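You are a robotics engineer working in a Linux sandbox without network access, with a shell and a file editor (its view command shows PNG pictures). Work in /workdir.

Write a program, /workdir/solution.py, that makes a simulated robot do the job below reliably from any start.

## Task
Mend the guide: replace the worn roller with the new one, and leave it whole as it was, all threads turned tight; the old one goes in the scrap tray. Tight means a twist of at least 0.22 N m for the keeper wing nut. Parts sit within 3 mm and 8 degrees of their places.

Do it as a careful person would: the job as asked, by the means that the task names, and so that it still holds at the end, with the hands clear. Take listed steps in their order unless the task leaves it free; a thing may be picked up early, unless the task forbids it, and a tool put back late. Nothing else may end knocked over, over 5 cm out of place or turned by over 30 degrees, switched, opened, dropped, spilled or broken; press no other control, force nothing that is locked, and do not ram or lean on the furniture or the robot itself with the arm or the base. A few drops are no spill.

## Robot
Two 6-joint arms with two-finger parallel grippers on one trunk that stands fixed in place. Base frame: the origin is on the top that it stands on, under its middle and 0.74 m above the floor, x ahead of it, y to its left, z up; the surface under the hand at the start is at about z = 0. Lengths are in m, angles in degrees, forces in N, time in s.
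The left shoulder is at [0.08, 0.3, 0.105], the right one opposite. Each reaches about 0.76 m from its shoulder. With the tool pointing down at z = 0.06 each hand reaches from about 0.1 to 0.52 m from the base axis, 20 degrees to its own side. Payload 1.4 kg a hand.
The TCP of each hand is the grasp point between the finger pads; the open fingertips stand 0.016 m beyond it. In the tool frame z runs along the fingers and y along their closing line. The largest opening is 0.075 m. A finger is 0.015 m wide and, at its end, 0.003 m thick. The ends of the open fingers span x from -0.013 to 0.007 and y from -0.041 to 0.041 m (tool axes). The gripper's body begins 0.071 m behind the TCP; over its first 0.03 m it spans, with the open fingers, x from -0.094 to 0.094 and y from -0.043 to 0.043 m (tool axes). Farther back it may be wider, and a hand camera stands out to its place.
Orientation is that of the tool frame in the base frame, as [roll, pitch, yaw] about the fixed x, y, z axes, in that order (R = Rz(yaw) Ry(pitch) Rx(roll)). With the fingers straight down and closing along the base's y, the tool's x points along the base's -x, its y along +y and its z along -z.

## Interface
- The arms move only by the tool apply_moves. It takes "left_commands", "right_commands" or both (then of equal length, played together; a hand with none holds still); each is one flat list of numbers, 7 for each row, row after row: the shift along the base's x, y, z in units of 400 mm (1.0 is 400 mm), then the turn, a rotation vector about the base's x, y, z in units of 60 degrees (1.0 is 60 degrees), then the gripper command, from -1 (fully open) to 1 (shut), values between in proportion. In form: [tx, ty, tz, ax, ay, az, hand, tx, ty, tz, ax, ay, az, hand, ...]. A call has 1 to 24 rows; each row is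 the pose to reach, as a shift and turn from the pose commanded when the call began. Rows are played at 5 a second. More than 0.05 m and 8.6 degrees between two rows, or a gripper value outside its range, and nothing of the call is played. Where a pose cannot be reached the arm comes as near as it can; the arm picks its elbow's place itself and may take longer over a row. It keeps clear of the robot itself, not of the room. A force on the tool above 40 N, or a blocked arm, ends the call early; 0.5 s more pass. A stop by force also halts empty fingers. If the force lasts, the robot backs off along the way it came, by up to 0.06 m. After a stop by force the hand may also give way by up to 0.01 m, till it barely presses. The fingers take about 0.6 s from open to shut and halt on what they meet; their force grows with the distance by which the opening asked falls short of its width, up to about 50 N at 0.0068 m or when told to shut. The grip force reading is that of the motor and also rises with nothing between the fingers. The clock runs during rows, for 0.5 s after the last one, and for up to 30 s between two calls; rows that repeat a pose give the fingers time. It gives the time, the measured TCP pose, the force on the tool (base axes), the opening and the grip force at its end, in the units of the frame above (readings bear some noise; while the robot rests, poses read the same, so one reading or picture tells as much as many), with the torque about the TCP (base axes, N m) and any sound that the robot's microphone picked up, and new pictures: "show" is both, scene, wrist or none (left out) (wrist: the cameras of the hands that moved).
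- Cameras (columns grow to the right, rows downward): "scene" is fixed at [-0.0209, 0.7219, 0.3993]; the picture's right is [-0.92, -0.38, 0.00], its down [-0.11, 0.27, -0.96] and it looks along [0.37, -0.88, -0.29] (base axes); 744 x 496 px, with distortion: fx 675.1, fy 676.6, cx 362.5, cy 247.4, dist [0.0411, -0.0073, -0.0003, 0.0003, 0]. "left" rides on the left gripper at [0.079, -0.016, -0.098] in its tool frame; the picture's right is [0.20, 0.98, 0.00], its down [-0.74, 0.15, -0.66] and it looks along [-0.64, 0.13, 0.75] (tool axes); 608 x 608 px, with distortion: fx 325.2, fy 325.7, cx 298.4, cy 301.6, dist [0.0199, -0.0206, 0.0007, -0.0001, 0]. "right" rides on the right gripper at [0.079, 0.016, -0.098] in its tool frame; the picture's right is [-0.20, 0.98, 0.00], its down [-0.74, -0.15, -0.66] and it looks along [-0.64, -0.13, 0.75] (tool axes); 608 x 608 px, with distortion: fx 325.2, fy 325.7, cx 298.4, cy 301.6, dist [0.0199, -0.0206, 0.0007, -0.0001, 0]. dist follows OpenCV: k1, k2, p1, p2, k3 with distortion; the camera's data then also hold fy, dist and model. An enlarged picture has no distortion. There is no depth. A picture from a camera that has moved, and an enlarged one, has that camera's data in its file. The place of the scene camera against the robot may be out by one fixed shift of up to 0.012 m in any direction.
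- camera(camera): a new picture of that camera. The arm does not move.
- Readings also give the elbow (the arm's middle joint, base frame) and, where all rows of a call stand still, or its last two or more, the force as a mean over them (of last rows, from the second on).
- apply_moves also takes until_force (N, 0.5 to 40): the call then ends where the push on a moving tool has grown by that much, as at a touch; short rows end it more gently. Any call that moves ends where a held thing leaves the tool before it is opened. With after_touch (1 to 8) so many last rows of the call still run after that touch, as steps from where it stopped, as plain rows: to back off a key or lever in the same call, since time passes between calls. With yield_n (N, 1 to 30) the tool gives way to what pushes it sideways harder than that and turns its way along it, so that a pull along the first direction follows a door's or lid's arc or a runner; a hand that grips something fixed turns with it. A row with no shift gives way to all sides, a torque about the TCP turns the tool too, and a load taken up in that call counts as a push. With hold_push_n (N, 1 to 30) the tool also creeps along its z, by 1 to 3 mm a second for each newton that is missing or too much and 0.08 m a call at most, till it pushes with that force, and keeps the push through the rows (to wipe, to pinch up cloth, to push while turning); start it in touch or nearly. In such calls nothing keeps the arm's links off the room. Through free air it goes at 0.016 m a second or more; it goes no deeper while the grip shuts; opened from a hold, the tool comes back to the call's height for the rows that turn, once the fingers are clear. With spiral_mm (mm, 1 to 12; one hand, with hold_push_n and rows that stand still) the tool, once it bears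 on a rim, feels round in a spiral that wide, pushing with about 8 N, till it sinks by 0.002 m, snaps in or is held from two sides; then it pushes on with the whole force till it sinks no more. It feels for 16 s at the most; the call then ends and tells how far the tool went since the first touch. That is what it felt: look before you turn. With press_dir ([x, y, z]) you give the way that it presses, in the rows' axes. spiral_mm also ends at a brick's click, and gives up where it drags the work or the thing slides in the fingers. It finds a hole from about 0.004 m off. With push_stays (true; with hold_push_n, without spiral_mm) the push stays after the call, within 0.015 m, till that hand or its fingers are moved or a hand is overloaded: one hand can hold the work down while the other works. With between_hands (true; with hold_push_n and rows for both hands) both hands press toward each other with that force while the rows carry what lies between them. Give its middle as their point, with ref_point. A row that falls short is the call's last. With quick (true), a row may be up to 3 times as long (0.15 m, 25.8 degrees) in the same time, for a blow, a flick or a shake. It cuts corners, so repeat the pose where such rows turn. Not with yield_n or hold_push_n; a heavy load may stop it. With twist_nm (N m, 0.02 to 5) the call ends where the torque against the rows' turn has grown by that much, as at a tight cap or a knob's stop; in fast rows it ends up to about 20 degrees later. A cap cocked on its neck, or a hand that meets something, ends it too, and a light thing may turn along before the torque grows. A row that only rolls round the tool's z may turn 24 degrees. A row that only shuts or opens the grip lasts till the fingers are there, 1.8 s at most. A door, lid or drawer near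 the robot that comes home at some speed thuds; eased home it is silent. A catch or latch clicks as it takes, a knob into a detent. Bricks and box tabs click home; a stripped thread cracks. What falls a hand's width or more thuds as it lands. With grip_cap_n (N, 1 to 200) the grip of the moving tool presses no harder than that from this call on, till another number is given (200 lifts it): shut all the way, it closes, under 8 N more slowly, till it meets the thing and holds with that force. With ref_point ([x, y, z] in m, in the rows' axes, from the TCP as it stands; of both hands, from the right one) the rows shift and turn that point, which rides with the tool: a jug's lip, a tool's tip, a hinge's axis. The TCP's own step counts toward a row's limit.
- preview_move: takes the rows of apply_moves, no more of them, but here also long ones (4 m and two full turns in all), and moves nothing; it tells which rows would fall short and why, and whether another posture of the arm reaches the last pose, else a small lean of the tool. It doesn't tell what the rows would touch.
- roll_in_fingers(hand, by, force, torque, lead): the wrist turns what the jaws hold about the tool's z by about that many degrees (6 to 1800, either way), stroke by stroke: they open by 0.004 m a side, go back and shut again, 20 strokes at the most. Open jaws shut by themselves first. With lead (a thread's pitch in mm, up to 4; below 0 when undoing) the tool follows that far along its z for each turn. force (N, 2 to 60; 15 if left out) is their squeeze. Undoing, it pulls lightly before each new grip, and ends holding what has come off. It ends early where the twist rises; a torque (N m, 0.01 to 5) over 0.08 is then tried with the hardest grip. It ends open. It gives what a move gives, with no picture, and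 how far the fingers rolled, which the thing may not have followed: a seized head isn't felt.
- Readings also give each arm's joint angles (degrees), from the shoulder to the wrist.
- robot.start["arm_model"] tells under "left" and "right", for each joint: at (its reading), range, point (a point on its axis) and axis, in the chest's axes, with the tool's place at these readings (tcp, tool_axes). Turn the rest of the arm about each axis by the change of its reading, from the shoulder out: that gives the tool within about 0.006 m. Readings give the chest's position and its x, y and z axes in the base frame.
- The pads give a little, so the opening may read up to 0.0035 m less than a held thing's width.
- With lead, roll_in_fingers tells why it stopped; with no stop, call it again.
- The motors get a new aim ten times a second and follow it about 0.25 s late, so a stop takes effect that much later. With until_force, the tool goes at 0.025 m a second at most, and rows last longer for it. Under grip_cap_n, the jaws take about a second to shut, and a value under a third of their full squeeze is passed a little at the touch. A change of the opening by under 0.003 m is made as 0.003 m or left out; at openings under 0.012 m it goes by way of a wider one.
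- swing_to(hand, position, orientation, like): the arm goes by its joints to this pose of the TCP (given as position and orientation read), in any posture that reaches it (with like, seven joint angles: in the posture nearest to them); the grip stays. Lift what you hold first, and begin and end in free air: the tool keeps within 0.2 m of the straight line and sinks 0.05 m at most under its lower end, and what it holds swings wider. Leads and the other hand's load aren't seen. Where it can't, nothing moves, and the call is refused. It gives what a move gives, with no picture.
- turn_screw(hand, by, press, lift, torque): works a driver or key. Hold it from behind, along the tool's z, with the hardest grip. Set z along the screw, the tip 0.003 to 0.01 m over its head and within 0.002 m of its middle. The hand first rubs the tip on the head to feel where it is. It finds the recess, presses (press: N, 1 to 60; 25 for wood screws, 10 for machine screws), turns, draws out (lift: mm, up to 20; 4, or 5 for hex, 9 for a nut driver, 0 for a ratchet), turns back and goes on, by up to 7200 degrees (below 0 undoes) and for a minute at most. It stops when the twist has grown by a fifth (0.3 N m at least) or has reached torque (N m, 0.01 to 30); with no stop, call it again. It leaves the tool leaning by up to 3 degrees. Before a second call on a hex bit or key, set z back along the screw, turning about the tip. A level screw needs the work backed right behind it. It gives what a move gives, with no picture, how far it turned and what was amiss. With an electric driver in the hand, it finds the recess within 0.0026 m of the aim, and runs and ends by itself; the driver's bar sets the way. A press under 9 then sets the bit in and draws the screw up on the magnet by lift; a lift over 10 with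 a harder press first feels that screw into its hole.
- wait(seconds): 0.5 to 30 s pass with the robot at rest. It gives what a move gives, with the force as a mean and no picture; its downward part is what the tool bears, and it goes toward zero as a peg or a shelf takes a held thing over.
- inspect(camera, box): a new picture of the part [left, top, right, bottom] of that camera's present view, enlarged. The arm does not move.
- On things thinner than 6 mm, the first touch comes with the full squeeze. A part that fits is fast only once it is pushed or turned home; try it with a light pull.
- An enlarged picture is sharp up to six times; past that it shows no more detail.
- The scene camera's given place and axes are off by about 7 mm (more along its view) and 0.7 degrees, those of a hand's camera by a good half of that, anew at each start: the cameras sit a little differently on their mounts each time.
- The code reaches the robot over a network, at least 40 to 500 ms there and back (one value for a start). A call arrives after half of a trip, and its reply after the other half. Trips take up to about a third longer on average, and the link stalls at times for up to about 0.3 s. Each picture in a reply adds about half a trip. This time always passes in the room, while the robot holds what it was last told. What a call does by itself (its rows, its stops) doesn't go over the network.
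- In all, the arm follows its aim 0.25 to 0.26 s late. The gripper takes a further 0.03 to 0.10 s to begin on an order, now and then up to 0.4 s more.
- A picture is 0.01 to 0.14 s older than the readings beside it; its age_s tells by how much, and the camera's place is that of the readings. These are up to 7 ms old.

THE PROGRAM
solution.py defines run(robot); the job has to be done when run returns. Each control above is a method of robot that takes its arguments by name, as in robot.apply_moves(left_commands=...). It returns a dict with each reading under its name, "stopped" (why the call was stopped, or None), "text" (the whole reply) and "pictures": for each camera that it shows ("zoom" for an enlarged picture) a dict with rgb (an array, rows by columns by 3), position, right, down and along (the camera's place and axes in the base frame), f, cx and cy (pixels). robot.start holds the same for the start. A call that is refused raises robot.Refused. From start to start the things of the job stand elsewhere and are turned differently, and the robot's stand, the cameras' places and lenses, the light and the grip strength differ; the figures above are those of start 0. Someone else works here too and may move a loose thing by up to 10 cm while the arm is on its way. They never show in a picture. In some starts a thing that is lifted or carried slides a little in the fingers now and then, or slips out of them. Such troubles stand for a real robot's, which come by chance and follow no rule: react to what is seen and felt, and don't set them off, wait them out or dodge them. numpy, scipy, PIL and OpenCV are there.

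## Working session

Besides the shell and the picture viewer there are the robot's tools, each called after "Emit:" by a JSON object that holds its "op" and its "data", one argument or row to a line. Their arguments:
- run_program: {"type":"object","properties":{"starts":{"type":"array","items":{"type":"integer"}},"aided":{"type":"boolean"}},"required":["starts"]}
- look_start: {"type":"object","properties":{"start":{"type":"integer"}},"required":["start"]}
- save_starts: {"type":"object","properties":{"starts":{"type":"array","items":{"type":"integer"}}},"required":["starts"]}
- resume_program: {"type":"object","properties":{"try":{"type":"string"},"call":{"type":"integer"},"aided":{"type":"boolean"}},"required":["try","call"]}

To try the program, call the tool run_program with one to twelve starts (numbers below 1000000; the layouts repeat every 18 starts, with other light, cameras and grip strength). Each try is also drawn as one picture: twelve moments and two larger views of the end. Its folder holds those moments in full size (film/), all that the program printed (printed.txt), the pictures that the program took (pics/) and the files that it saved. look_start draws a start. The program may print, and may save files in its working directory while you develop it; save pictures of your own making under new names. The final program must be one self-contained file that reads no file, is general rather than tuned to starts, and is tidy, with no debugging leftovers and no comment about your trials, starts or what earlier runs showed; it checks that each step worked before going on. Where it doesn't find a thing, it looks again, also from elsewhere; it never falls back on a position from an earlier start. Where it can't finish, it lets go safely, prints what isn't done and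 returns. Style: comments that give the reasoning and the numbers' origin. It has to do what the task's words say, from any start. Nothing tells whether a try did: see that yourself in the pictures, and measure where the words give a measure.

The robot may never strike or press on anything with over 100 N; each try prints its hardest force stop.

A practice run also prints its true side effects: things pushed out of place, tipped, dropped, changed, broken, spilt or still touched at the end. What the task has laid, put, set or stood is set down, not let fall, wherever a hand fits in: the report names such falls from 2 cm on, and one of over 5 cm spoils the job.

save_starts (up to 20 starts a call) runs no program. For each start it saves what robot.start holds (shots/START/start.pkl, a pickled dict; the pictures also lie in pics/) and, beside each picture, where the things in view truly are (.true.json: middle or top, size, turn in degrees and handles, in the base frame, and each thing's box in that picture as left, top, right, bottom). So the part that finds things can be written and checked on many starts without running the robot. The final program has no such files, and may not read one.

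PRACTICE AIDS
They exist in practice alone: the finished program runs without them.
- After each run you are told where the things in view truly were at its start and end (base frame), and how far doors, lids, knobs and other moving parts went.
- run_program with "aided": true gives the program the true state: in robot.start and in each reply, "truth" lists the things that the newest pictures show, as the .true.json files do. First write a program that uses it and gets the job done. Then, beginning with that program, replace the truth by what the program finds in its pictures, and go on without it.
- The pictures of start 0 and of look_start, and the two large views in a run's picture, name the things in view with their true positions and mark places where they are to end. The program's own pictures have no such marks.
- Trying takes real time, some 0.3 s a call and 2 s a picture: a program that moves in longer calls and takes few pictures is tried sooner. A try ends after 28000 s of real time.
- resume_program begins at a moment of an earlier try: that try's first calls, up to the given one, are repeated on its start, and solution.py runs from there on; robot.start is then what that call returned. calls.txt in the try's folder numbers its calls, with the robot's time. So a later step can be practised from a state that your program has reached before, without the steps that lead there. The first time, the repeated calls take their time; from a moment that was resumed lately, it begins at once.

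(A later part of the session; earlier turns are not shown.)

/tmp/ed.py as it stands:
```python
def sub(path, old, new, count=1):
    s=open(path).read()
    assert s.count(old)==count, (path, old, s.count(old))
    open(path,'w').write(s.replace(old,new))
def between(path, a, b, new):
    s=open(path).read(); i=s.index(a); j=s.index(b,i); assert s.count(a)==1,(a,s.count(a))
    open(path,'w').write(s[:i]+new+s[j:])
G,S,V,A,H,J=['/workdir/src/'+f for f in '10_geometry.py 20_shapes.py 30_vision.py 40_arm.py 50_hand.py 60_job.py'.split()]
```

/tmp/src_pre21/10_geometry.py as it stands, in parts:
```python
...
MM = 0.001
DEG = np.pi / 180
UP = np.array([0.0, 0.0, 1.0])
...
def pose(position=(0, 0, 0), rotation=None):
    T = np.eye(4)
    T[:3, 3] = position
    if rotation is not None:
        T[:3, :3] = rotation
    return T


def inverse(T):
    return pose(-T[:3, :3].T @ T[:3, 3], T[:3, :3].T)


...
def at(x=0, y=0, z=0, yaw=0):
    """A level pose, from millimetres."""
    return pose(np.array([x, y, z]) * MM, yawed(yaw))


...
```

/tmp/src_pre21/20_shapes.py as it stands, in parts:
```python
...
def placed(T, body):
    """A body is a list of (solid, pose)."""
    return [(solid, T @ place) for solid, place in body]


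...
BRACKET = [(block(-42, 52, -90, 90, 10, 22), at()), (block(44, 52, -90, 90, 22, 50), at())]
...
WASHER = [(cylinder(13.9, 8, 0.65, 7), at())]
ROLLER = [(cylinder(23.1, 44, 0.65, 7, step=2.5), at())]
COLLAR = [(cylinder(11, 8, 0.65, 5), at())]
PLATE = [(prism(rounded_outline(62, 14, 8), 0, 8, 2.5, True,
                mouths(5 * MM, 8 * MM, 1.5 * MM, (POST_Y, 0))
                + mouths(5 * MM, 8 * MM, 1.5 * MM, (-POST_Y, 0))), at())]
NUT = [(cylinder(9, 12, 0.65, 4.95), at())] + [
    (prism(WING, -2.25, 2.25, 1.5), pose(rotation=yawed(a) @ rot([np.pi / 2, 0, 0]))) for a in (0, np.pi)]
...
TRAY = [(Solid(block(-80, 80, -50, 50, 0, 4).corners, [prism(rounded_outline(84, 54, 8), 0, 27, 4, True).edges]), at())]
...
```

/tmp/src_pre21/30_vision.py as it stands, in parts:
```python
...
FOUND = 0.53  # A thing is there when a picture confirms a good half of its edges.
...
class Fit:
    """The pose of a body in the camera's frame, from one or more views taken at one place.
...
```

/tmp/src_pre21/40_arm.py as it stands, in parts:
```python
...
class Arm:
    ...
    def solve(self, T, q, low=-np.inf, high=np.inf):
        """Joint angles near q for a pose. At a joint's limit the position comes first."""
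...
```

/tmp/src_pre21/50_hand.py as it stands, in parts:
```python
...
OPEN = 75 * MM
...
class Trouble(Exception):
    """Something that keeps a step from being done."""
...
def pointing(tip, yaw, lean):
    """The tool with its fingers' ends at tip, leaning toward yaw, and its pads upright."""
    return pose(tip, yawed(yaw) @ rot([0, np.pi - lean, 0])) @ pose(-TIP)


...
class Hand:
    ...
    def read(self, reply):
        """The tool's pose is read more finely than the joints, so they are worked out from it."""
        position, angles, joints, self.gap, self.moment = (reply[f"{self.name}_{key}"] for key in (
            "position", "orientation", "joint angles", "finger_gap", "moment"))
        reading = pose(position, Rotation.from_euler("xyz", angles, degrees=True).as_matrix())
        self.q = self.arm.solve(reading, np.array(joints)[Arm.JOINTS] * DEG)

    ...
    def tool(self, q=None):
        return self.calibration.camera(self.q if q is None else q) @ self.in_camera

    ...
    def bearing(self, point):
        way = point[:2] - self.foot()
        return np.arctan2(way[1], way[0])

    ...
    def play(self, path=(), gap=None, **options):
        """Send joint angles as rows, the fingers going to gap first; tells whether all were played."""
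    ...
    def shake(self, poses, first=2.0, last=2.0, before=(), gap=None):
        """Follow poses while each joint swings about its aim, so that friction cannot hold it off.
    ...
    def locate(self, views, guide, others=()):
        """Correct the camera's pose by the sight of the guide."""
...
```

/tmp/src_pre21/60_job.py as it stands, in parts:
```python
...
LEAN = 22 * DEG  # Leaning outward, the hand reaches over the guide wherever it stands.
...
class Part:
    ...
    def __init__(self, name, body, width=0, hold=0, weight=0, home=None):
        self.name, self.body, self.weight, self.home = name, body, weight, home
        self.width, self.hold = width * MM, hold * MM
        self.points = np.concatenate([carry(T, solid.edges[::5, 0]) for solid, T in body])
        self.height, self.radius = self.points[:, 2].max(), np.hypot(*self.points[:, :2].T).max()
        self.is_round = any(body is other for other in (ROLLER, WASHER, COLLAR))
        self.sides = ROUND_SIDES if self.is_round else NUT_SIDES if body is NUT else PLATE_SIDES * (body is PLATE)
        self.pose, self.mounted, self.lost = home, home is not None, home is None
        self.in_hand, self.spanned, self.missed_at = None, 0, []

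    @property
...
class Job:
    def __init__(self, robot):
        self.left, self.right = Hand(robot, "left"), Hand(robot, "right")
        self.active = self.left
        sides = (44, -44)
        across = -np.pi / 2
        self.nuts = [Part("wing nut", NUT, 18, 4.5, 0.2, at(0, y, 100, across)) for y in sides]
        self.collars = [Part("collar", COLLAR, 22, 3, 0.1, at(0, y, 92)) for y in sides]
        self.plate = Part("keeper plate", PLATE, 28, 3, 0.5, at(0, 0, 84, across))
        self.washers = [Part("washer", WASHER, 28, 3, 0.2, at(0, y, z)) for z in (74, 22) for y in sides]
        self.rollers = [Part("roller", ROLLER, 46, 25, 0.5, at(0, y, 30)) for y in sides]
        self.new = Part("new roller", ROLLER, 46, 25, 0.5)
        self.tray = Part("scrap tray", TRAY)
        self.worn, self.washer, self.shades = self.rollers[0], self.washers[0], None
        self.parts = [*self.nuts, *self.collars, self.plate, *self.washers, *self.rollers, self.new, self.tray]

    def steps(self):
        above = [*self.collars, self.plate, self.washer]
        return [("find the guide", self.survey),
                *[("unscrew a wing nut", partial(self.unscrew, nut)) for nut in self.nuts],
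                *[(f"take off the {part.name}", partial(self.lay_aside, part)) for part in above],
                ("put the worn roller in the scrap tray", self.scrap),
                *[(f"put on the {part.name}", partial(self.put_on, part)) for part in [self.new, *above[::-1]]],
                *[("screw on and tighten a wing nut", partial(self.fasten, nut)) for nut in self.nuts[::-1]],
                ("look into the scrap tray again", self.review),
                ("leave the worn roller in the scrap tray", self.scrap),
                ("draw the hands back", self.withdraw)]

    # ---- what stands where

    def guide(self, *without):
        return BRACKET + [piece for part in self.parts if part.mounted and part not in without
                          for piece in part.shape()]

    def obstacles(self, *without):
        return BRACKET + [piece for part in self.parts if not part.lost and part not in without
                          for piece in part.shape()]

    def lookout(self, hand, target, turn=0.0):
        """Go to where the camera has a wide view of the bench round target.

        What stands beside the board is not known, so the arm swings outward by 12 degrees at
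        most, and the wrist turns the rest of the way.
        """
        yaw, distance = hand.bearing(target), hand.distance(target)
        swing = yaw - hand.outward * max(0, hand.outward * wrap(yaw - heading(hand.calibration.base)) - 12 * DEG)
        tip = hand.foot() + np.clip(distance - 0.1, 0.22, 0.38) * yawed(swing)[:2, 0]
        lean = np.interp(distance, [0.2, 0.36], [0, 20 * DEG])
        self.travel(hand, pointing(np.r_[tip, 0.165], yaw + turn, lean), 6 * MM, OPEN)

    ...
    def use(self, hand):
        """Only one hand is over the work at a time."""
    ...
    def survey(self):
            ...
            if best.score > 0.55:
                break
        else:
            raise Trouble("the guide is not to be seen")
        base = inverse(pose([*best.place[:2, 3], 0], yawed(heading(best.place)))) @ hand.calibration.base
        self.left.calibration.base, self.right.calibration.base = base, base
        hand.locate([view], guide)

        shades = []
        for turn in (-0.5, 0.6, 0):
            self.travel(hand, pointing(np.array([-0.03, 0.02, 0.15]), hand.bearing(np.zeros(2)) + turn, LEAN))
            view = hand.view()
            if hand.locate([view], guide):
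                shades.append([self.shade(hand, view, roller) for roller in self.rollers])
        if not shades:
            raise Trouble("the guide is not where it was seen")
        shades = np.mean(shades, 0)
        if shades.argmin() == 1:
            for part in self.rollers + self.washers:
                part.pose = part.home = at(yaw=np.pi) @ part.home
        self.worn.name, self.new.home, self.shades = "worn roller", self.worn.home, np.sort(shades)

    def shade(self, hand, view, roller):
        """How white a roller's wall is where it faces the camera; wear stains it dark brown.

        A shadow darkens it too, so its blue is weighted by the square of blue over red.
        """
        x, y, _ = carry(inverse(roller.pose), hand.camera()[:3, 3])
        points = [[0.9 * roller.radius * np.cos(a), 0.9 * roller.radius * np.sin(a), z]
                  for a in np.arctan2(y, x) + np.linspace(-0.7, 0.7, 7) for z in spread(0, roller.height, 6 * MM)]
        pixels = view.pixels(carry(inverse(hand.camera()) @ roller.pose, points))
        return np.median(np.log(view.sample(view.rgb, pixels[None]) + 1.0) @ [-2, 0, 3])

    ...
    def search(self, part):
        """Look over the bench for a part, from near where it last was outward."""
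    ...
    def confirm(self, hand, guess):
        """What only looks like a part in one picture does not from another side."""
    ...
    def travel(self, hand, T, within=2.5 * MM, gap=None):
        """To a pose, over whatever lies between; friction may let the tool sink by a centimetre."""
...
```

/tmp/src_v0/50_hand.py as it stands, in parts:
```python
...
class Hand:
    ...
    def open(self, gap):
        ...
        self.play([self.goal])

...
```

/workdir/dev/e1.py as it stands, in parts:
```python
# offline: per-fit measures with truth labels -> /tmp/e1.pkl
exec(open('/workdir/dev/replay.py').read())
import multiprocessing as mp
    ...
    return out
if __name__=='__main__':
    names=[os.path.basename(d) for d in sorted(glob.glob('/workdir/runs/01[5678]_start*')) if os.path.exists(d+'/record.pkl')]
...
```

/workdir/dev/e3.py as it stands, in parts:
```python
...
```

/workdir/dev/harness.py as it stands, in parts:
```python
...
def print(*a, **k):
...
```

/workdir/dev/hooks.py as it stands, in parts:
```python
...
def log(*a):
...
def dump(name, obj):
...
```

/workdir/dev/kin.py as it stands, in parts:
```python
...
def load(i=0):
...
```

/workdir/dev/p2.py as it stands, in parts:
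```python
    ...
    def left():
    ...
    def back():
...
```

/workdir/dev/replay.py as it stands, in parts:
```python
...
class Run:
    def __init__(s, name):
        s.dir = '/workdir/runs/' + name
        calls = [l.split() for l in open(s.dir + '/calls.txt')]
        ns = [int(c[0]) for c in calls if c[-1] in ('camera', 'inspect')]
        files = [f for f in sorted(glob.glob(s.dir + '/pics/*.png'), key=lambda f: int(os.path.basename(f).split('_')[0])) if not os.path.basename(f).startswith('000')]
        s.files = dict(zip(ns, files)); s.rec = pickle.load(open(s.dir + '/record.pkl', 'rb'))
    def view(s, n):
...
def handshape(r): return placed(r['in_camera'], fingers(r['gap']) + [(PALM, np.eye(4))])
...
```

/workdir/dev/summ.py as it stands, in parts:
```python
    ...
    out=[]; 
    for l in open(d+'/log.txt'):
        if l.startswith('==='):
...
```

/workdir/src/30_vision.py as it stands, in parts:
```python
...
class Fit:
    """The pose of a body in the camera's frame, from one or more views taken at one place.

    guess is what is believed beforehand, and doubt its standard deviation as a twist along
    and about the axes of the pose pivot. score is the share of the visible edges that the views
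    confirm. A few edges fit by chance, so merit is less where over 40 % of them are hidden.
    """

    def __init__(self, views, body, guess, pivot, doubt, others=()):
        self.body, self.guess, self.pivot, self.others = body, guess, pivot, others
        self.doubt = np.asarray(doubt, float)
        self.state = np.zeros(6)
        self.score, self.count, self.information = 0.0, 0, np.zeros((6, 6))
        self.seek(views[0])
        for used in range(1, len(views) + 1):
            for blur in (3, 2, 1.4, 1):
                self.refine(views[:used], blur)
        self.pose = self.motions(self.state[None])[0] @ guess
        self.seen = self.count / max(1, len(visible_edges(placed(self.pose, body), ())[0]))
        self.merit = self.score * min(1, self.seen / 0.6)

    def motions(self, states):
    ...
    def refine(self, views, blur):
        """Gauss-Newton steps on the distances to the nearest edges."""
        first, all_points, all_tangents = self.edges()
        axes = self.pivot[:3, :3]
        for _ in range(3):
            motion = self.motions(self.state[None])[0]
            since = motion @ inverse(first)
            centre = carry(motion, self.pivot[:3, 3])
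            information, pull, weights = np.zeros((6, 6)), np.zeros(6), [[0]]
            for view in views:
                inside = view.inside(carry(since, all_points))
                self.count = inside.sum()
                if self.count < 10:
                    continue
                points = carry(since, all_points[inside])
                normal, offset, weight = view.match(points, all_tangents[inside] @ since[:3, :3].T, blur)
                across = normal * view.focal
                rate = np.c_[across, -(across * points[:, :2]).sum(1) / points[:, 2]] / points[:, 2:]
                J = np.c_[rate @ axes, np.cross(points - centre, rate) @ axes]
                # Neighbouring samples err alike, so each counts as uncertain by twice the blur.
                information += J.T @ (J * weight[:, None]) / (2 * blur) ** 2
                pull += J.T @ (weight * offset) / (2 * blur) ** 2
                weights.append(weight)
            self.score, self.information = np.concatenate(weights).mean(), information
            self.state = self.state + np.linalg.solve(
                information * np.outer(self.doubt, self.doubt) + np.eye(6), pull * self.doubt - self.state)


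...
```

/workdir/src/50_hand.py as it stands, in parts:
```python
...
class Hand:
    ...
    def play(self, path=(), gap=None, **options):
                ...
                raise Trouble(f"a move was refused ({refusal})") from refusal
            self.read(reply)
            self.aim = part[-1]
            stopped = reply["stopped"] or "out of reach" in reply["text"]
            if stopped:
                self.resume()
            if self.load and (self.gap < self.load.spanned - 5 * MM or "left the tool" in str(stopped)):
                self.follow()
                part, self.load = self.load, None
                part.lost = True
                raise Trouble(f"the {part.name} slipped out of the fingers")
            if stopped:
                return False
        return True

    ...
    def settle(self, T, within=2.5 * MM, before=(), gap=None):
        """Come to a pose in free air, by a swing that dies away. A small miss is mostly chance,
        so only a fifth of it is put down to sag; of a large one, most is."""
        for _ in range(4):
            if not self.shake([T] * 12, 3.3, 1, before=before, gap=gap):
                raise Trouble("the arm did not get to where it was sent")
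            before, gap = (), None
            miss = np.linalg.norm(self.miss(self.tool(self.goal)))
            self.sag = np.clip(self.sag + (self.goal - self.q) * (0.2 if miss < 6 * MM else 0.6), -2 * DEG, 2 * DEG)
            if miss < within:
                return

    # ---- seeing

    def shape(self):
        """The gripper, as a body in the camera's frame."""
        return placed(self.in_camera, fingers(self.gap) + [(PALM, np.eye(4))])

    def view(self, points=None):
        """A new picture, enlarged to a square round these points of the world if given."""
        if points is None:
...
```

```bash
cd /workdir; python3 - <<'E'
exec(open('/tmp/ed.py').read())
sub(V,'''    and about the axes of the pose pivot. score is the share of the visible edges that the views
    confirm. A few edges fit by chance, so merit is less where over 40 % of them are hidden.
    """
''','''    and about the axes of the pose pivot. score is the share of the visible edges that the views
    confirm, and weakest that share among the edges that run the least confirmed way. merit is the
    score, but less where it may be chance: where over 40 % of the edges are hidden, or where
    only those that run one way fit, as they do on any straight lines.
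    """
''')
sub(V,'''        self.score, self.count, self.information = 0.0, 0, np.zeros((6, 6))
''','''        self.score, self.weakest, self.count, self.information = 0.0, 0.0, 0, np.zeros((6, 6))
''')
sub(V,'''        self.merit = self.score * min(1, self.seen / 0.6)
''','''        self.merit = min(self.score, self.weakest + 0.17) * min(1, self.seen / 0.6)
''')
sub(V,'''            information, pull, weights = np.zeros((6, 6)), np.zeros(6), [[0]]
''','''            information, pull = np.zeros((6, 6)), np.zeros(6)
            confirmed, visible = np.zeros((2, 2)), np.eye(2) / 2
''')
sub(V,'''                weights.append(weight)
            self.score, self.information = np.concatenate(weights).mean(), information
''','''                confirmed += normal.T @ (normal * weight[:, None])
                visible += normal.T @ normal
            self.score, self.information = confirmed.trace() / visible.trace(), information
            self.weakest = np.linalg.eigvals(np.linalg.solve(visible, confirmed)).real.min()
''')
E
cat > dev/e2.py <<'E'
# offline: can wide views tell whether each part is on its post? -> /tmp/e2.pkl
exec(open('/workdir/dev/replay.py').read())
import multiprocessing as mp, re
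cv2.setNumThreads(1)
BODIES=[NUT,NUT,COLLAR,COLLAR,PLATE,WASHER,WASHER,WASHER,WASHER,ROLLER,ROLLER,ROLLER,TRAY]
NM='nutA nutB collarA collarB plate washerA washerB lowA lowB worn rollerB new tray'.split()
HOME=[at(0,44,100),at(0,-44,100),at(0,44,92),at(0,-44,92),at(0,0,84,-np.pi/2),at(0,44,74),at(0,-44,74),at(0,44,22),at(0,-44,22),at(0,44,30),at(0,-44,30),at(0,44,30)]
TEST={'THREAD_ON roller':[7,5,4],'THREAD_ON washer':[11,5,4,2],'THREAD_ON plate':[5,6,2,3],'THREAD_ON collar':[4,5,6,2,3],'THREAD_ON nut':[2,3,4,5,6],'LET_GO plate':[5,6,2,3],'LET_GO nut':[2,3,4,5,6],'APPROACH nut':[2,3,4,5,6],'LET_GO washer':[4,2,3],'LET_GO roller':[5,4],'THREAD_ON ':[]}
def one(name):
    R=Run(name); out=[]; ctx={}; cur=None; step=0; held=None
    for l in open(R.dir+'/log.txt'):
        w=l.split()
        if l.startswith('===') and w[1]!='end': step=int(w[1]); held=[k for k in('roller','washer','plate','collar','nut') if k in l]; held=held[0] if held else ''
        elif w and w[0] in('THREAD_ON','LET_GO','APPROACH'): cur=w[0]+' '+held
        elif w and w[0].isupper() and w[0] not in('PASS_LEDGE','PRINT'): cur=None
        elif w[:2]==['fit','guide'] and cur and step>=8: ctx[int(w[2][1:])]=cur; cur=None
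    for r in R.rec:
        if r['name']!='guide' or r['n'] not in ctx or r['score']<.45: continue
        n=[k for k in (r['n'],r['n']-1) if k in R.files and 'zoom' not in R.files[k]]
        if not n: continue
        v=R.view(n[0]); back=inverse(r['camera'])@r['place']; back0=inverse(r['camera'])
        for i in TEST.get(ctx[r['n']],[]):
            oth=handshape(r)+placed(back,BRACKET)
            for j,p in enumerate(r['parts']):
                if j!=i and not p[2]: oth+=placed((back if p[1] else back0)@p[0],BODIES[j])
            f=Fit([v],BODIES[i],back@HOME[i],back@pose(HOME[i][:3,3]+4*MM*UP),np.array([1,1,1,1,1,1])*np.repeat([MM,DEG],3),oth)
            out.append(dict(run=name,n=n[0],ctx=ctx[r['n']],part=NM[i],there=bool(r['parts'][i][1]),score=f.score,worst=f.weakest,seen=f.seen,count=f.count))
    return out
if __name__=='__main__':
    names=[os.path.basename(d) for d in sorted(glob.glob('/workdir/runs/01[58]_start*')) if os.path.exists(d+'/record.pkl') and d[-2:] not in('31','35')]
    with mp.Pool(2) as p: res=sum(p.map(one,names,1),[])
    pickle.dump(res,open('/tmp/e2.pkl','wb')); print(len(res))
E
time OMP_NUM_THREADS=1 python3 dev/e2.py
cat > /tmp/a2.py <<'E'
import pickle,numpy as np,collections
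np.set_printoptions(precision=2,suppress=True,linewidth=170)
G=collections.defaultdict(list)
for r in pickle.load(open('/tmp/e2.pkl','rb')): G[r['ctx'],r['part'],r['there']].append(r)
for k in sorted(G):
    L=G[k]; q=lambda key:np.percentile([r[key] for r in L],[0,10,50,100])
    print('%-18s %-8s %-5s %3d'%(*k,len(L)),'score',q('score'),'worst',q('worst'),'seen',q('seen'))
E
python3 /tmp/a2.py
```

```text
1041
APPROACH nut       collarA  True   37 score [0.32 0.71 0.77 0.83] worst [0.24 0.69 0.73 0.8 ] seen [0.72 0.72 0.76 0.92]
APPROACH nut       collarB  True   37 score [0.67 0.69 0.75 0.84] worst [0.59 0.65 0.73 0.81] seen [0.62 0.7  0.73 0.8 ]
APPROACH nut       plate    True   37 score [0.75 0.78 0.82 0.91] worst [0.61 0.65 0.75 0.84] seen [0.63 0.67 0.71 0.72]
APPROACH nut       washerA  True   37 score [0.63 0.74 0.81 0.89] worst [0.25 0.6  0.73 0.87] seen [0.1  0.15 0.2  0.24]
APPROACH nut       washerB  True   37 score [0.66 0.72 0.79 0.88] worst [0.55 0.56 0.68 0.82] seen [0.16 0.19 0.21 0.23]
LET_GO nut         collarA  True   20 score [0.   0.   0.66 0.77] worst [0.   0.   0.61 0.74] seen [0.   0.   0.34 0.61]
LET_GO nut         collarB  True   20 score [0.64 0.68 0.74 0.84] worst [0.56 0.64 0.71 0.83] seen [0.18 0.23 0.58 0.73]
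LET_GO nut         plate    True   20 score [0.67 0.73 0.83 0.89] worst [0.64 0.69 0.75 0.84] seen [0.45 0.47 0.51 0.76]
LET_GO nut         washerA  True   20 score [0.   0.   0.34 0.9 ] worst [0.   0.   0.3  0.89] seen [0.   0.   0.05 0.2 ]
LET_GO nut         washerB  True   20 score [0.   0.   0.65 0.8 ] worst [0.   0.   0.45 0.62] seen [0.   0.   0.09 0.15]
LET_GO plate       collarA  False  22 score [0.14 0.18 0.22 0.33] worst [0.11 0.14 0.2  0.3 ] seen [0.84 0.84 0.85 0.88]
LET_GO plate       collarB  False  22 score [0.27 0.31 0.35 0.4 ] worst [0.24 0.25 0.31 0.38] seen [0.69 0.72 0.86 0.92]
LET_GO plate       washerA  True   22 score [0.   0.   0.   0.83] worst [0.   0.   0.   0.62] seen [0.   0.   0.05 0.09]
LET_GO plate       washerB  True   22 score [0.   0.   0.   0.87] worst [0.  0.  0.  0.4] seen [0.   0.   0.05 0.07]
LET_GO roller      plate    False  17 score [0.31 0.32 0.35 0.43] worst [0.25 0.25 0.3  0.38] seen [0.82 0.88 0.91 0.91]
LET_GO roller      washerA  False  17 score [0.19 0.21 0.25 0.32] worst [0.09 0.11 0.17 0.26] seen [0.88 0.88 0.92 0.94]
LET_GO washer      collarA  False  20 score [0.28 0.28 0.32 0.42] worst [0.22 0.24 0.27 0.38] seen [0.87 0.89 0.91 0.92]
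LET_GO washer      collarB  False  20 score [0.26 0.27 0.32 0.44] worst [0.16 0.19 0.26 0.39] seen [0.86 0.91 0.91 0.93]
LET_GO washer      plate    False  20 score [0.31 0.31 0.39 0.46] worst [0.28 0.3  0.35 0.45] seen [0.9  0.9  0.91 0.91]
THREAD_ON collar   collarA  False  40 score [0.2  0.22 0.26 0.33] worst [0.12 0.13 0.19 0.27] seen [0.68 0.8  0.87 0.91]
THREAD_ON collar   collarB  False  20 score [0.2  0.25 0.29 0.38] worst [0.16 0.22 0.26 0.36] seen [0.89 0.89 0.91 0.91]
THREAD_ON collar   collarB  True   20 score [0.68 0.7  0.74 0.79] worst [0.62 0.66 0.7  0.73] seen [0.87 0.88 0.91 0.92]
THREAD_ON collar   plate    True   40 score [0.77 0.79 0.84 0.89] worst [0.55 0.64 0.7  0.79] seen [0.8  0.8  0.85 0.92]
THREAD_ON collar   washerA  True   40 score [0.68 0.77 0.82 0.88] worst [0.6  0.68 0.76 0.85] seen [0.21 0.22 0.23 0.29]
THREAD_ON collar   washerB  True   40 score [0.7  0.74 0.81 0.88] worst [0.6  0.66 0.74 0.83] seen [0.21 0.22 0.23 0.27]
THREAD_ON nut      collarA  True   33 score [0.27 0.73 0.79 0.82] worst [0.22 0.68 0.74 0.79] seen [0.74 0.9  0.91 0.92]
THREAD_ON nut      collarB  True   33 score [0.68 0.72 0.77 0.83] worst [0.58 0.67 0.72 0.79] seen [0.67 0.72 0.74 0.92]
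THREAD_ON nut      plate    True   33 score [0.78 0.8  0.84 0.91] worst [0.66 0.69 0.77 0.82] seen [0.64 0.68 0.71 0.72]
THREAD_ON nut      washerA  True   33 score [0.73 0.76 0.82 0.89] worst [0.54 0.65 0.78 0.86] seen [0.17 0.19 0.22 0.27]
THREAD_ON nut      washerB  True   33 score [0.67 0.73 0.79 0.87] worst [0.54 0.6  0.69 0.8 ] seen [0.2  0.2  0.24 0.27]
THREAD_ON plate    collarA  False  22 score [0.32 0.37 0.42 0.49] worst [0.26 0.28 0.36 0.44] seen [0.28 0.34 0.41 0.61]
THREAD_ON plate    collarB  False  22 score [0. 0. 0. 0.] worst [0. 0. 0. 0.] seen [0.   0.   0.   0.01]
THREAD_ON plate    washerA  True   22 score [0.61 0.66 0.7  0.77] worst [0.54 0.6  0.63 0.72] seen [0.66 0.68 0.75 0.83]
THREAD_ON plate    washerB  True   22 score [0.   0.   0.7  0.82] worst [0.   0.   0.39 0.77] seen [0.   0.   0.09 0.27]
THREAD_ON roller   lowA     True   19 score [0.7  0.74 0.79 0.82] worst [0.68 0.72 0.77 0.81] seen [0.84 0.84 0.85 0.85]
THREAD_ON roller   plate    False  19 score [0.25 0.3  0.36 0.41] worst [0.2  0.25 0.31 0.39] seen [0.76 0.78 0.8  0.87]
THREAD_ON roller   washerA  False  19 score [0.15 0.19 0.23 0.32] worst [0.11 0.16 0.2  0.3 ] seen [0.75 0.8  0.88 0.92]
THREAD_ON washer   collarA  False  16 score [0.22 0.23 0.29 0.4 ] worst [0.18 0.21 0.25 0.37] seen [0.88 0.89 0.91 0.91]
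THREAD_ON washer   new      True   16 score [0.76 0.81 0.83 0.86] worst [0.68 0.76 0.79 0.84] seen [0.94 0.94 0.95 0.96]
THREAD_ON washer   plate    False  16 score [0.32 0.32 0.35 0.41] worst [0.27 0.29 0.3  0.38] seen [0.86 0.88 0.91 0.93]
THREAD_ON washer   washerA  False  16 score [0.22 0.24 0.27 0.3 ] worst [0.13 0.15 0.19 0.23] seen [0.89 0.89 0.92 0.94]
real	1m45.905s
user	3m1.104s
sys	0m5.518s
```

```bash
cd /workdir; python3 - <<'E'
s=open('dev/e2.py').read()
s=s.replace("for i in TEST.get(ctx[r['n']],[]):","for i in ([2,3,4,5,6,7,8,9,10] if ctx[r['n']]=='SURVEY' else [7,8,10]+[11]*(ctx[r['n']]!='THREAD_ON roller')+[6]*(ctx[r['n']] in('THREAD_ON roller','THREAD_ON washer')) if 'THREAD' in ctx[r['n']] else []):")
s=s.replace("        elif w[:2]==['fit','guide'] and cur","        elif w[:2]==['fit','guide'] and step==0 and int(w[2][1:])>8: ctx[int(w[2][1:])]='SURVEY'\n        elif w[:2]==['fit','guide'] and cur")
s=s.replace("'/tmp/e2.pkl'","'/tmp/e3.pkl'").replace(" and d[-2:] not in('31','35')"," and d[-2:] not in('31',)")
open('dev/e3.py','w').write(s)
E
grep -v "so far" runs/018_start19/log.txt | sed -n 1,24p | cut -c1-110; time OMP_NUM_THREADS=1 python3 dev/e3.py; sed 's/e2.pkl/e3.pkl/' /tmp/a2.py > /tmp/a3.py; python3 /tmp/a3.py
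```

```text
=== 0 find the guide #0 t0 real 0
SURVEY #0 t0
  WAKE #0 t0 left
    wake tip [339.9 300.1 163.5] miss [0.0 0.3 -1.5 | 0.1 0.3 0.0] #1 t 5 F [0.4, 0.2, -0.7] M [0.02, 0.02, -0
    fingers True [-0.5 1.8 -0.7 | -0.0 -0.3 -0.1]
  settle tip [285.2 154.2 165.5] miss [-0.7 0.1 0.5 | -0.1 -0.0 0.1] #3 t 11 F [0.1, -0.6, 0.1] M [0.05, 0.01,
  fit guide #4 0.47 v1.0 moved [0.5 -2.0 1.9 | -0.6 1.2 0.8]
  fit guide #4 0.48 v1.0 moved [-5.5 -0.3 2.2 | 0.7 2.6 6.5]
  fit guide #4 0.48 v1.0 moved [-8.1 4.8 -7.7 | 0.9 4.0 -0.3]
  fit guide #4 0.47 v0.9 moved [6.8 -10.6 -12.3 | -3.7 -2.4 4.3]
  fit guide #4 0.59 v0.7 moved [2.7 0.5 1.3 | 0.0 1.3 7.5]
  fit guide #4 0.74 v0.7 moved [3.6 0.7 6.3 | -1.9 -1.2 8.8]
  fit guide #4 0.74 v0.7 moved [-2.6 3.1 6.6 | -1.8 -1.2 0.2]
  settle tip [-30.0 20.0 148.6] miss [0.0 -0.0 -1.4 | 0.2 0.2 0.1] #5 t 21 F [-0.9, 0.9, -1.2] M [0.01, 0.01, 
  fit guide #6 0.78 v1.0 moved [0.0 0.6 1.8 | -0.2 -0.6 0.3]
  settle tip [-29.9 20.0 148.0] miss [0.1 0.0 -2.0 | -0.0 -0.0 -0.1] #7 t 27 F [-0.4, 0.2, -0.6] M [0.02, 0.02
  fit guide #8 0.79 v1.0 moved [-0.5 0.5 0.2 | -0.3 0.4 0.3]
  settle tip [-30.3 20.2 149.8] miss [-0.3 0.2 -0.2 | 0.1 -0.1 0.1] #9 t 33 F [0.0, -0.1, -1.0] M [0.02, -0.02
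  fit guide #10 0.79 v1.0 moved [-0.0 -0.2 0.4 | 0.0 -0.0 0.0]
play_steps rows 1 yaw -39.6 lag [-0.1 0.3 -0.1 | 0.1 -0.1 0.1] #11 t 35 F [-0.4, 0.9, -0.5] M [0.02, -0.01, -0
=== 1 unscrew a wing nut #11 t35 real 60
APPROACH #11 t35 wing nut 0
  settle tip [0.1 43.6 130.6] miss [-0.3 -0.1 0.1 | -0.0 -0.1 -0.0] #12 t 39 F [1.1, -0.2, 0.4] M [-0.01, -0.0
  fit guide #14 0.74 v0.2 moved [-0.0 1.6 0.0 | -0.0 0.2 -0.0]
776
SURVEY             collarA  True   24 score [0.73 0.75 0.82 0.86] worst [0.68 0.7  0.76 0.79] seen [0.58 0.59 0.6  0.61]
SURVEY             collarB  True   24 score [0.7  0.73 0.79 0.84] worst [0.67 0.69 0.74 0.82] seen [0.6  0.61 0.62 0.64]
SURVEY             lowA     True   24 score [0. 0. 0. 0.] worst [0. 0. 0. 0.] seen [0. 0. 0. 0.]
SURVEY             lowB     True   24 score [0. 0. 0. 0.] worst [0. 0. 0. 0.] seen [0. 0. 0. 0.]
SURVEY             plate    True   24 score [0.78 0.8  0.84 0.9 ] worst [0.66 0.72 0.77 0.84] seen [0.67 0.67 0.68 0.69]
SURVEY             rollerB  True   24 score [0.79 0.79 0.84 0.9 ] worst [0.71 0.71 0.77 0.87] seen [0.54 0.55 0.57 0.61]
SURVEY             washerA  True   24 score [0.72 0.73 0.82 0.87] worst [0.61 0.66 0.74 0.84] seen [0.23 0.23 0.25 0.26]
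SURVEY             washerB  True   24 score [0.77 0.78 0.81 0.9 ] worst [0.61 0.65 0.71 0.84] seen [0.21 0.21 0.23 0.26]
SURVEY             worn     True   24 score [0.66 0.69 0.74 0.82] worst [0.61 0.64 0.71 0.78] seen [0.64 0.67 0.69 0.7 ]
THREAD_ON collar   lowA     True   40 score [0. 0. 0. 0.] worst [0. 0. 0. 0.] seen [0. 0. 0. 0.]
THREAD_ON collar   lowB     True   40 score [0. 0. 0. 0.] worst [0. 0. 0. 0.] seen [0. 0. 0. 0.]
THREAD_ON collar   new      True   40 score [0.72 0.78 0.84 0.89] worst [0.66 0.73 0.83 0.89] seen [0.56 0.57 0.6  0.65]
THREAD_ON collar   rollerB  True   40 score [0.77 0.79 0.84 0.88] worst [0.67 0.73 0.82 0.87] seen [0.56 0.58 0.63 0.7 ]
THREAD_ON nut      lowA     True   33 score [0. 0. 0. 0.] worst [0. 0. 0. 0.] seen [0. 0. 0. 0.]
THREAD_ON nut      lowB     True   33 score [0. 0. 0. 0.] worst [0. 0. 0. 0.] seen [0. 0. 0. 0.]
THREAD_ON nut      new      True   33 score [0.74 0.78 0.84 0.89] worst [0.59 0.72 0.81 0.89] seen [0.21 0.28 0.68 0.72]
THREAD_ON nut      rollerB  True   33 score [0.79 0.8  0.85 0.88] worst [0.7  0.71 0.79 0.86] seen [0.52 0.52 0.56 0.59]
THREAD_ON plate    lowA     True   22 score [0. 0. 0. 0.] worst [0. 0. 0. 0.] seen [0. 0. 0. 0.]
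THREAD_ON plate    lowB     True   22 score [0. 0. 0. 0.] worst [0. 0. 0. 0.] seen [0. 0. 0. 0.]
THREAD_ON plate    new      True   22 score [0.7  0.74 0.82 0.86] worst [0.51 0.6  0.79 0.85] seen [0.44 0.52 0.63 0.71]
THREAD_ON plate    rollerB  True   22 score [0.72 0.78 0.83 0.86] worst [0.53 0.67 0.74 0.81] seen [0.29 0.3  0.33 0.4 ]
THREAD_ON roller   lowA     True   25 score [0.7  0.75 0.78 0.82] worst [0.69 0.73 0.77 0.81] seen [0.84 0.84 0.85 0.85]
THREAD_ON roller   lowB     True   25 score [0. 0. 0. 0.] worst [0. 0. 0. 0.] seen [0. 0. 0. 0.]
THREAD_ON roller   rollerB  True   25 score [0.75 0.77 0.83 0.86] worst [0.68 0.71 0.8  0.85] seen [0.83 0.84 0.86 0.88]
THREAD_ON roller   washerB  True   25 score [0.73 0.76 0.82 0.84] worst [0.7  0.74 0.78 0.81] seen [0.86 0.88 0.91 0.92]
THREAD_ON washer   lowA     True   16 score [0. 0. 0. 0.] worst [0. 0. 0. 0.] seen [0. 0. 0. 0.]
THREAD_ON washer   lowB     True   16 score [0. 0. 0. 0.] worst [0. 0. 0. 0.] seen [0. 0. 0. 0.]
THREAD_ON washer   new      True   16 score [0.76 0.8  0.82 0.86] worst [0.68 0.76 0.79 0.85] seen [0.94 0.94 0.95 0.96]
THREAD_ON washer   rollerB  True   16 score [0.79 0.81 0.84 0.87] worst [0.73 0.76 0.8  0.85] seen [0.83 0.84 0.84 0.85]
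THREAD_ON washer   washerB  True   16 score [0.74 0.77 0.79 0.85] worst [0.67 0.73 0.76 0.82] seen [0.85 0.86 0.89 0.92]
real	1m3.184s
user	1m46.321s
sys	0m2.959s
```

```bash
cd /workdir; grep -h -A1 "COMES_OFF" runs/01[58]_start*/log.txt | grep "comes_off tip" | sed -E 's/.*miss \[[^ ]+ [^ ]+ ([^ ]+) .*gap ([0-9.]+) gf ([0-9]+).*/\2/' | sort -n | uniq -c | tr '\n' ';'; echo; grep -v "so far" runs/018_start18/log.txt | grep -n -B3 -A8 "#161 " | cut -c1-200 | head -40
echo ---; python3 - <<'E'
import re,glob,numpy as np
v=[]
for f in glob.glob('/workdir/runs/01[568]_start*/log.txt'):
    prev=None
    for l in open(f):
        m=re.search(r'(slide|pick) tip .* miss \[(\S+) (\S+) (\S+) \|',l)
        if m: prev=np.array(m.groups()[1:],float)
        if 'pick rows 0' in l: v.append((round(np.linalg.norm(prev),1),prev[2],f.split('/')[-2],re.search(r'#\d+',l).group(),re.search(r'gap \S+',l).group()))
v.sort(reverse=True); print(len(v)); print(*v[:22],sep='\n')
# last settle misses
w=[]
for f in glob.glob('/workdir/runs/01[568]_start*/log.txt'):
    L=open(f).read().split('\n')
    for a,b in zip(L,L[1:]):
        m=re.search(r'settle tip .* miss \[(\S+) (\S+) (\S+) \|',a)
        if m and 'settle tip' not in b: w.append((round(np.linalg.norm(np.array(m.groups(),float)),1),f.split('/')[-2],re.search(r'#\d+',a).group()))
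w.sort(reverse=True); print(len(w),[x for x in w if x[1][4:] not in('start18','start31')][:25])
E
```

```text
     14 15.0;     62 15.1;      7 15.3;     19 15.4;      4 15.6;      3 15.8;      1 16.1;      2 17.0;      1 17.3;      1 17.4;      4 17.5;      9 17.6;      7 17.7;     40 17.8;     19 17.9;     21 18.0;      5 18.1;      6 18.2;      3 18.4;      1 18.5;
183-turn rows 9 yaw 42.6 lag [-1.1 0.0 2.0 | -0.5 -0.7 -5.0] #160 t 392 F [-2.4, 2.3, -2.3] M [-0.03, 0.03, 0.03] gap 17.8 gf 15 
184-COMES_OFF #160 t392 wing nut (-0.9 -41.8 127.2 yaw 43.6 tilt 168.0)
185-   ! call 161 stopped in row 7 (left hand): the held thing left the tool; the commanded pose is now the measured one ['stopped in row 7 (left hand): the held thing left the tool; the commanded pos
186:  comes_off tip [-1.4 -45.7 121.6] miss [-1.4 -1.7 0.7 | -0.5 -0.6 -0.3] #161 t 394 F [-1.9, 2.0, -0.9] M [-0.01, 0.01, -0.01] gap 15.1 gf 0
187-  comes_off tip [-0.5 -43.8 120.6] miss [-0.5 0.2 8.6 | -0.8 -0.3 -0.3] #162 t 395 F [0.6, 0.7, 5.1] M [-0.02, -0.03, 0.05] gap 15.0 gf 0
188--> False
189-settle tip [0.7 -42.7 111.9] miss [0.7 1.3 -0.3 | -0.2 -0.3 -0.0] #163 t 401 F [-1.4, 1.3, -1.2] M [0.0, -0.04, 0.03] gap 61.6 gf 0 sag [-0.2 -0.1  0.2 -0.5 -0.1 -0.3]
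190-fit guide #165 0.78 v0.1 moved [-0.2 0.0 -0.3 | -0.0 -0.1 -0.0]
191-fit nut #165 0.80 v1.0 moved [0.1 0.2 -0.1 | -0.1 -0.1 11.1] (0.1 -43.8 107.6 yaw 53.7 tilt 0.1) true mid [0.0 -44.0 118.0] yaw 54 tilt 0 err [0.1 0.2 0.6]
192-   ! call 166 stopped in row 10 (left hand): the held thing left the tool; the commanded pose is now the measured one ['stopped in row 10 (left hand): the held thing left the tool; the commanded p
193-turn rows 9 yaw 17.6 lag [0.0 0.0 0.0 | 0.0 0.0 0.0] #166 t 405 F [1.3, 1.8, -0.2] M [-0.04, 0.01, -0.03] gap 15.1 gf 0 
194-COMES_OFF #166 t405 wing nut (1.4 -41.0 128.1 yaw 43.7 tilt 168.1)
---
406
(np.float64(37.2), np.float64(37.2), '018_start31', '#622', 'gap 7.2')
(np.float64(36.9), np.float64(36.9), '018_start31', '#586', 'gap 7.2')
(np.float64(36.9), np.float64(36.8), '018_start31', '#613', 'gap 7.2')
(np.float64(36.8), np.float64(36.7), '018_start31', '#604', 'gap 7.2')
(np.float64(36.7), np.float64(36.7), '018_start31', '#595', 'gap 7.2')
(np.float64(36.6), np.float64(36.5), '018_start31', '#577', 'gap 7.2')
(np.float64(27.0), np.float64(-2.3), '016_start2', '#347', 'gap 0.0')
(np.float64(24.2), np.float64(-2.2), '016_start2', '#336', 'gap 0.0')
(np.float64(11.4), np.float64(10.9), '016_start2', '#145', 'gap 0.0')
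(np.float64(8.8), np.float64(8.8), '016_start2', '#171', 'gap 0.0')
(np.float64(7.8), np.float64(7.7), '016_start2', '#155', 'gap 26.6')
(np.float64(7.3), np.float64(7.1), '016_start2', '#163', 'gap 26.6')
(np.float64(4.5), np.float64(3.7), '015_start9', '#394', 'gap 21.6')
(np.float64(4.5), np.float64(-4.3), '018_start18', '#1067', 'gap 45.7')
(np.float64(3.7), np.float64(2.7), '015_start13', '#223', 'gap 26.6')
(np.float64(3.6), np.float64(3.1), '018_start18', '#1091', 'gap 46.0')
(np.float64(3.4), np.float64(3.1), '015_start12', '#307', 'gap 44.8')
(np.float64(3.3), np.float64(2.1), '015_start12', '#242', 'gap 27.3')
(np.float64(3.3), np.float64(-1.6), '016_start3', '#190', 'gap 44.6')
(np.float64(3.1), np.float64(2.2), '015_start11', '#328', 'gap 27.4')
(np.float64(3.1), np.float64(0.8), '015_start1', '#239', 'gap 20.1')
(np.float64(3.1), np.float64(-1.4), '016_start14', '#188', 'gap 17.7')
3904 [(np.float64(60.2), '016_start11', '#131'), (np.float64(57.7), '016_start11', '#132'), (np.float64(54.4), '016_start11', '#129'), (np.float64(53.8), '016_start11', '#133'), (np.float64(34.1), '016_start2', '#331'), (np.float64(33.6), '016_start2', '#269'), (np.float64(33.5), '016_start2', '#342'), (np.float64(30.5), '015_start9', '#257'), (np.float64(30.1), '016_start2', '#257'), (np.float64(29.3), '016_start2', '#319'), (np.float64(29.2), '016_start2', '#281'), (np.float64(29.0), '016_start2', '#263'), (np.float64(29.0), '016_start2', '#237'), (np.float64(28.9), '016_start2', '#325'), (np.float64(28.9), '016_start2', '#287'), (np.float64(28.8), '016_start2', '#231'), (np.float64(28.7), '016_start2', '#306'), (np.float64(28.7), '016_start2', '#300'), (np.float64(28.4), '016_start2', '#243'), (np.float64(27.8), '016_start2', '#351'), (np.float64(27.4), '016_start2', '#312'), (np.float64(27.3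), '016_start2', '#293'), (np.float64(27.2), '016_start2', '#274'), (np.float64(25.4), '016_start9', '#111'), (np.float64(20.6), '016_start4', '#157')]
```

```bash
cd /workdir; python3 - <<'E'
exec(open('/tmp/ed.py').read())
# ---- hand
sub(H,'''                part, self.load = self.load, None
                part.lost = True
                raise Trouble(f"the {part.name} slipped out of the fingers")
''','''                part, self.load = self.load, None
                raise part.astray("slipped out of the fingers")
''')
between(H,'''        for _ in range(4):
            if not self.shake([T] * 12, 3.3, 1, before=before, gap=gap):''','''    # ---- seeing''','''        sag = self.sag
        for _ in range(4):
            if not self.shake([T] * 12, 3.3, 1, before=before, gap=gap):
                raise Trouble("the arm did not get to where it was sent")
            before, gap = (), None
            miss = np.linalg.norm(self.miss(self.tool(self.goal)))
            self.sag = np.clip(self.sag + (self.goal - self.q) * (0.2 if miss < 6 * MM else 0.6), -2 * DEG, 2 * DEG)
            if miss < within:
                return
        if miss > 12 * MM:
            self.sag = sag
            self.play([self.q])
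            raise Trouble("something holds the arm off")

''')
# ---- parts
sub(J,'''        self.in_hand, self.spanned, self.missed_at = None, 0, []
''','''        self.in_hand, self.spanned, self.missed_at, self.tight = None, 0, [], False

    def astray(self, what):
        """It is not where it was believed to be, and has to be looked for; gives the trouble to raise."""
        self.lost, self.mounted = True, False
        return Trouble(f"the {self.name} {what}")
''')
between(J,'''        above = [*self.collars, self.plate, self.washer]''','''    # ---- what stands where''','''        above = [*self.nuts, *self.collars, self.plate, self.washers[0]]
        return [("find the guide", self.survey),
                *[(f"take off the {part.name}", partial(self.take_off, part)) for part in above],
                ("put the worn roller in the scrap tray", self.scrap),
                *[(f"put on the {part.name}", partial(self.put_on, part)) for part in [self.new, *above[::-1]]],
                ("see that the guide is whole", self.audit),
                ("look into the scrap tray again", self.review),
                ("leave the worn roller in the scrap tray", self.scrap),
                ("draw the hands back", self.withdraw)]

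''')
sub(J,"self.worn, self.washer, self.shades = self.rollers[0], self.washers[0], None","self.worn, self.shades = self.rollers[0], None")
sub(J,'''    def lookout(self, hand, target, turn=0.0):''','''    def layers(self, part, way):
        """The parts that belong above (way 1) or below (-1) a part on its posts, the farthest first."""
        others = [other for other in self.parts if other not in (self.worn, self.tray)
                  and other.home[1, 3] * part.home[1, 3] >= 0 and way * (other.home[2, 3] - part.home[2, 3]) > 0]
        return sorted(others, key=lambda other: -way * other.home[2, 3])

    def lookout(self, hand, target, turn=0.0):''')
between(J,'''        shades = []
        for turn in (-0.5, 0.6, 0):''','''        if shades.argmin() == 1:''','''        shades = np.mean(self.tour(lambda view: [self.shade(hand, view, roller) for roller in self.rollers]), 0)
''')
sub(J,'''    def shade(self, hand, view, roller):''','''    def tour(self, judge):
        """What judge makes of close views of the guide from three sides."""
        hand, results = self.use(self.left), []
        for turn in (-0.5, 0.6, 0):
            T = pointing(np.array([-0.03, 0.02, 0.15]), hand.bearing(np.zeros(2)) + turn, LEAN)
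            self.travel(hand, T, 4 * MM, OPEN)
            view = hand.view()
            if hand.locate([view], self.guide()):
                results.append(judge(view))
        if not results:
            raise Trouble("the guide is not where it was seen")
        return np.array(results)

    def evidence(self, view, part):
        """By how much a view of the left hand speaks for a part being in its place (above 0) or against it."""
        fit = self.left.fit([view], part.body, part.home, np.repeat([MM, DEG], 3), self.obstacles(part))
        return (fit.score - FOUND) * (fit.seen > 0.15)

    def roll_call(self, views):
        """Someone may take a loose part off its post; views gives the evidence for a list of parts."""
        parts = [part for part in self.parts if part.mounted and part.body is not NUT]
        gone = [part.astray("is no longer in its place") for part, sign in zip(parts, views(parts)) if sign < -0.03]
        if gone:
            raise gone[0]

    def shade(self, hand, view, roller):''')
E
grep -n "def sits" -A22 src/60_job.py | head -5
```

```text
264:    def sits(self, part):
265-        """Whether a part is in its place, to within what the camera can tell."""
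266-        top = THREAD_TOP if part.body is NUT else part.home[2, 3]
267-        return self.over_post(part) and part.position[2] < top + 2 * MM and tilt(part.pose) < 5 * DEG
268-
```

```bash
cd /workdir; for f in runs/01[58]_start*/log.txt; do case $f in *018_start18*) continue;; esac; grep -A1 "! call" $f | grep -B1 -E "^ *(turn|tighten) rows" | grep "! call" | grep -v "None \[\]" | sed -E 's/ *! call [0-9]+ //; s/[0-9]+(\.[0-9]+)?/N/g' | cut -c1-120; done | sort | uniq -c | sort -rn | head; grep -h "! call" runs/01[58]_start*/log.txt | sed -E 's/ *! call [0-9]+ //; s/-?[0-9]+(\.[0-9]+)?/N/g' | cut -c1-130 | sort | uniq -c | sort -rn | head -14
```

```text
     44 stopped in row N (left hand): the torque grew by the amount asked; the commanded pose is now the measured one ['stopped 
     25 None ['hardest press of base, trunk or arm so far: N N', 'stops so far: N']
      4 stopped in row N (left hand): the torque grew by the amount asked; the commanded pose is now the measured one ['hardest 
    231 None ['hardest press of base, trunk or arm so far: N N', 'stops so far: N']
    118 stopped in row N (left hand): the held thing left the tool; the commanded pose is now the measured one ['stopped in row N (left ha
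     44 stopped in row N (left hand): the torque grew by the amount asked; the commanded pose is now the measured one ['stopped in row N (
      4 stopped in row N (left hand): the torque grew by the amount asked; the commanded pose is now the measured one ['hardest press of b
      2 stopped in row N (left hand): the held thing left the tool; the commanded pose is now the measured one ['heard: thud', 'stopped in
      1 stopped in row N (right hand): the held thing left the tool; the commanded pose is now the measured one ['stopped in row N (right 
      1 stopped in row N (right hand): the arm was blocked (forearm on something outside); the commanded pose is now the measured one ['th
      1 stopped in row N (left hand): the held thing left the tool; the commanded pose is now the measured one ['heard: thud', 'hardest pr
      1 None ["left hand out of reach, approached as far as the arm can: row N (row N: the arm can't take that pose from this posture; sho
```

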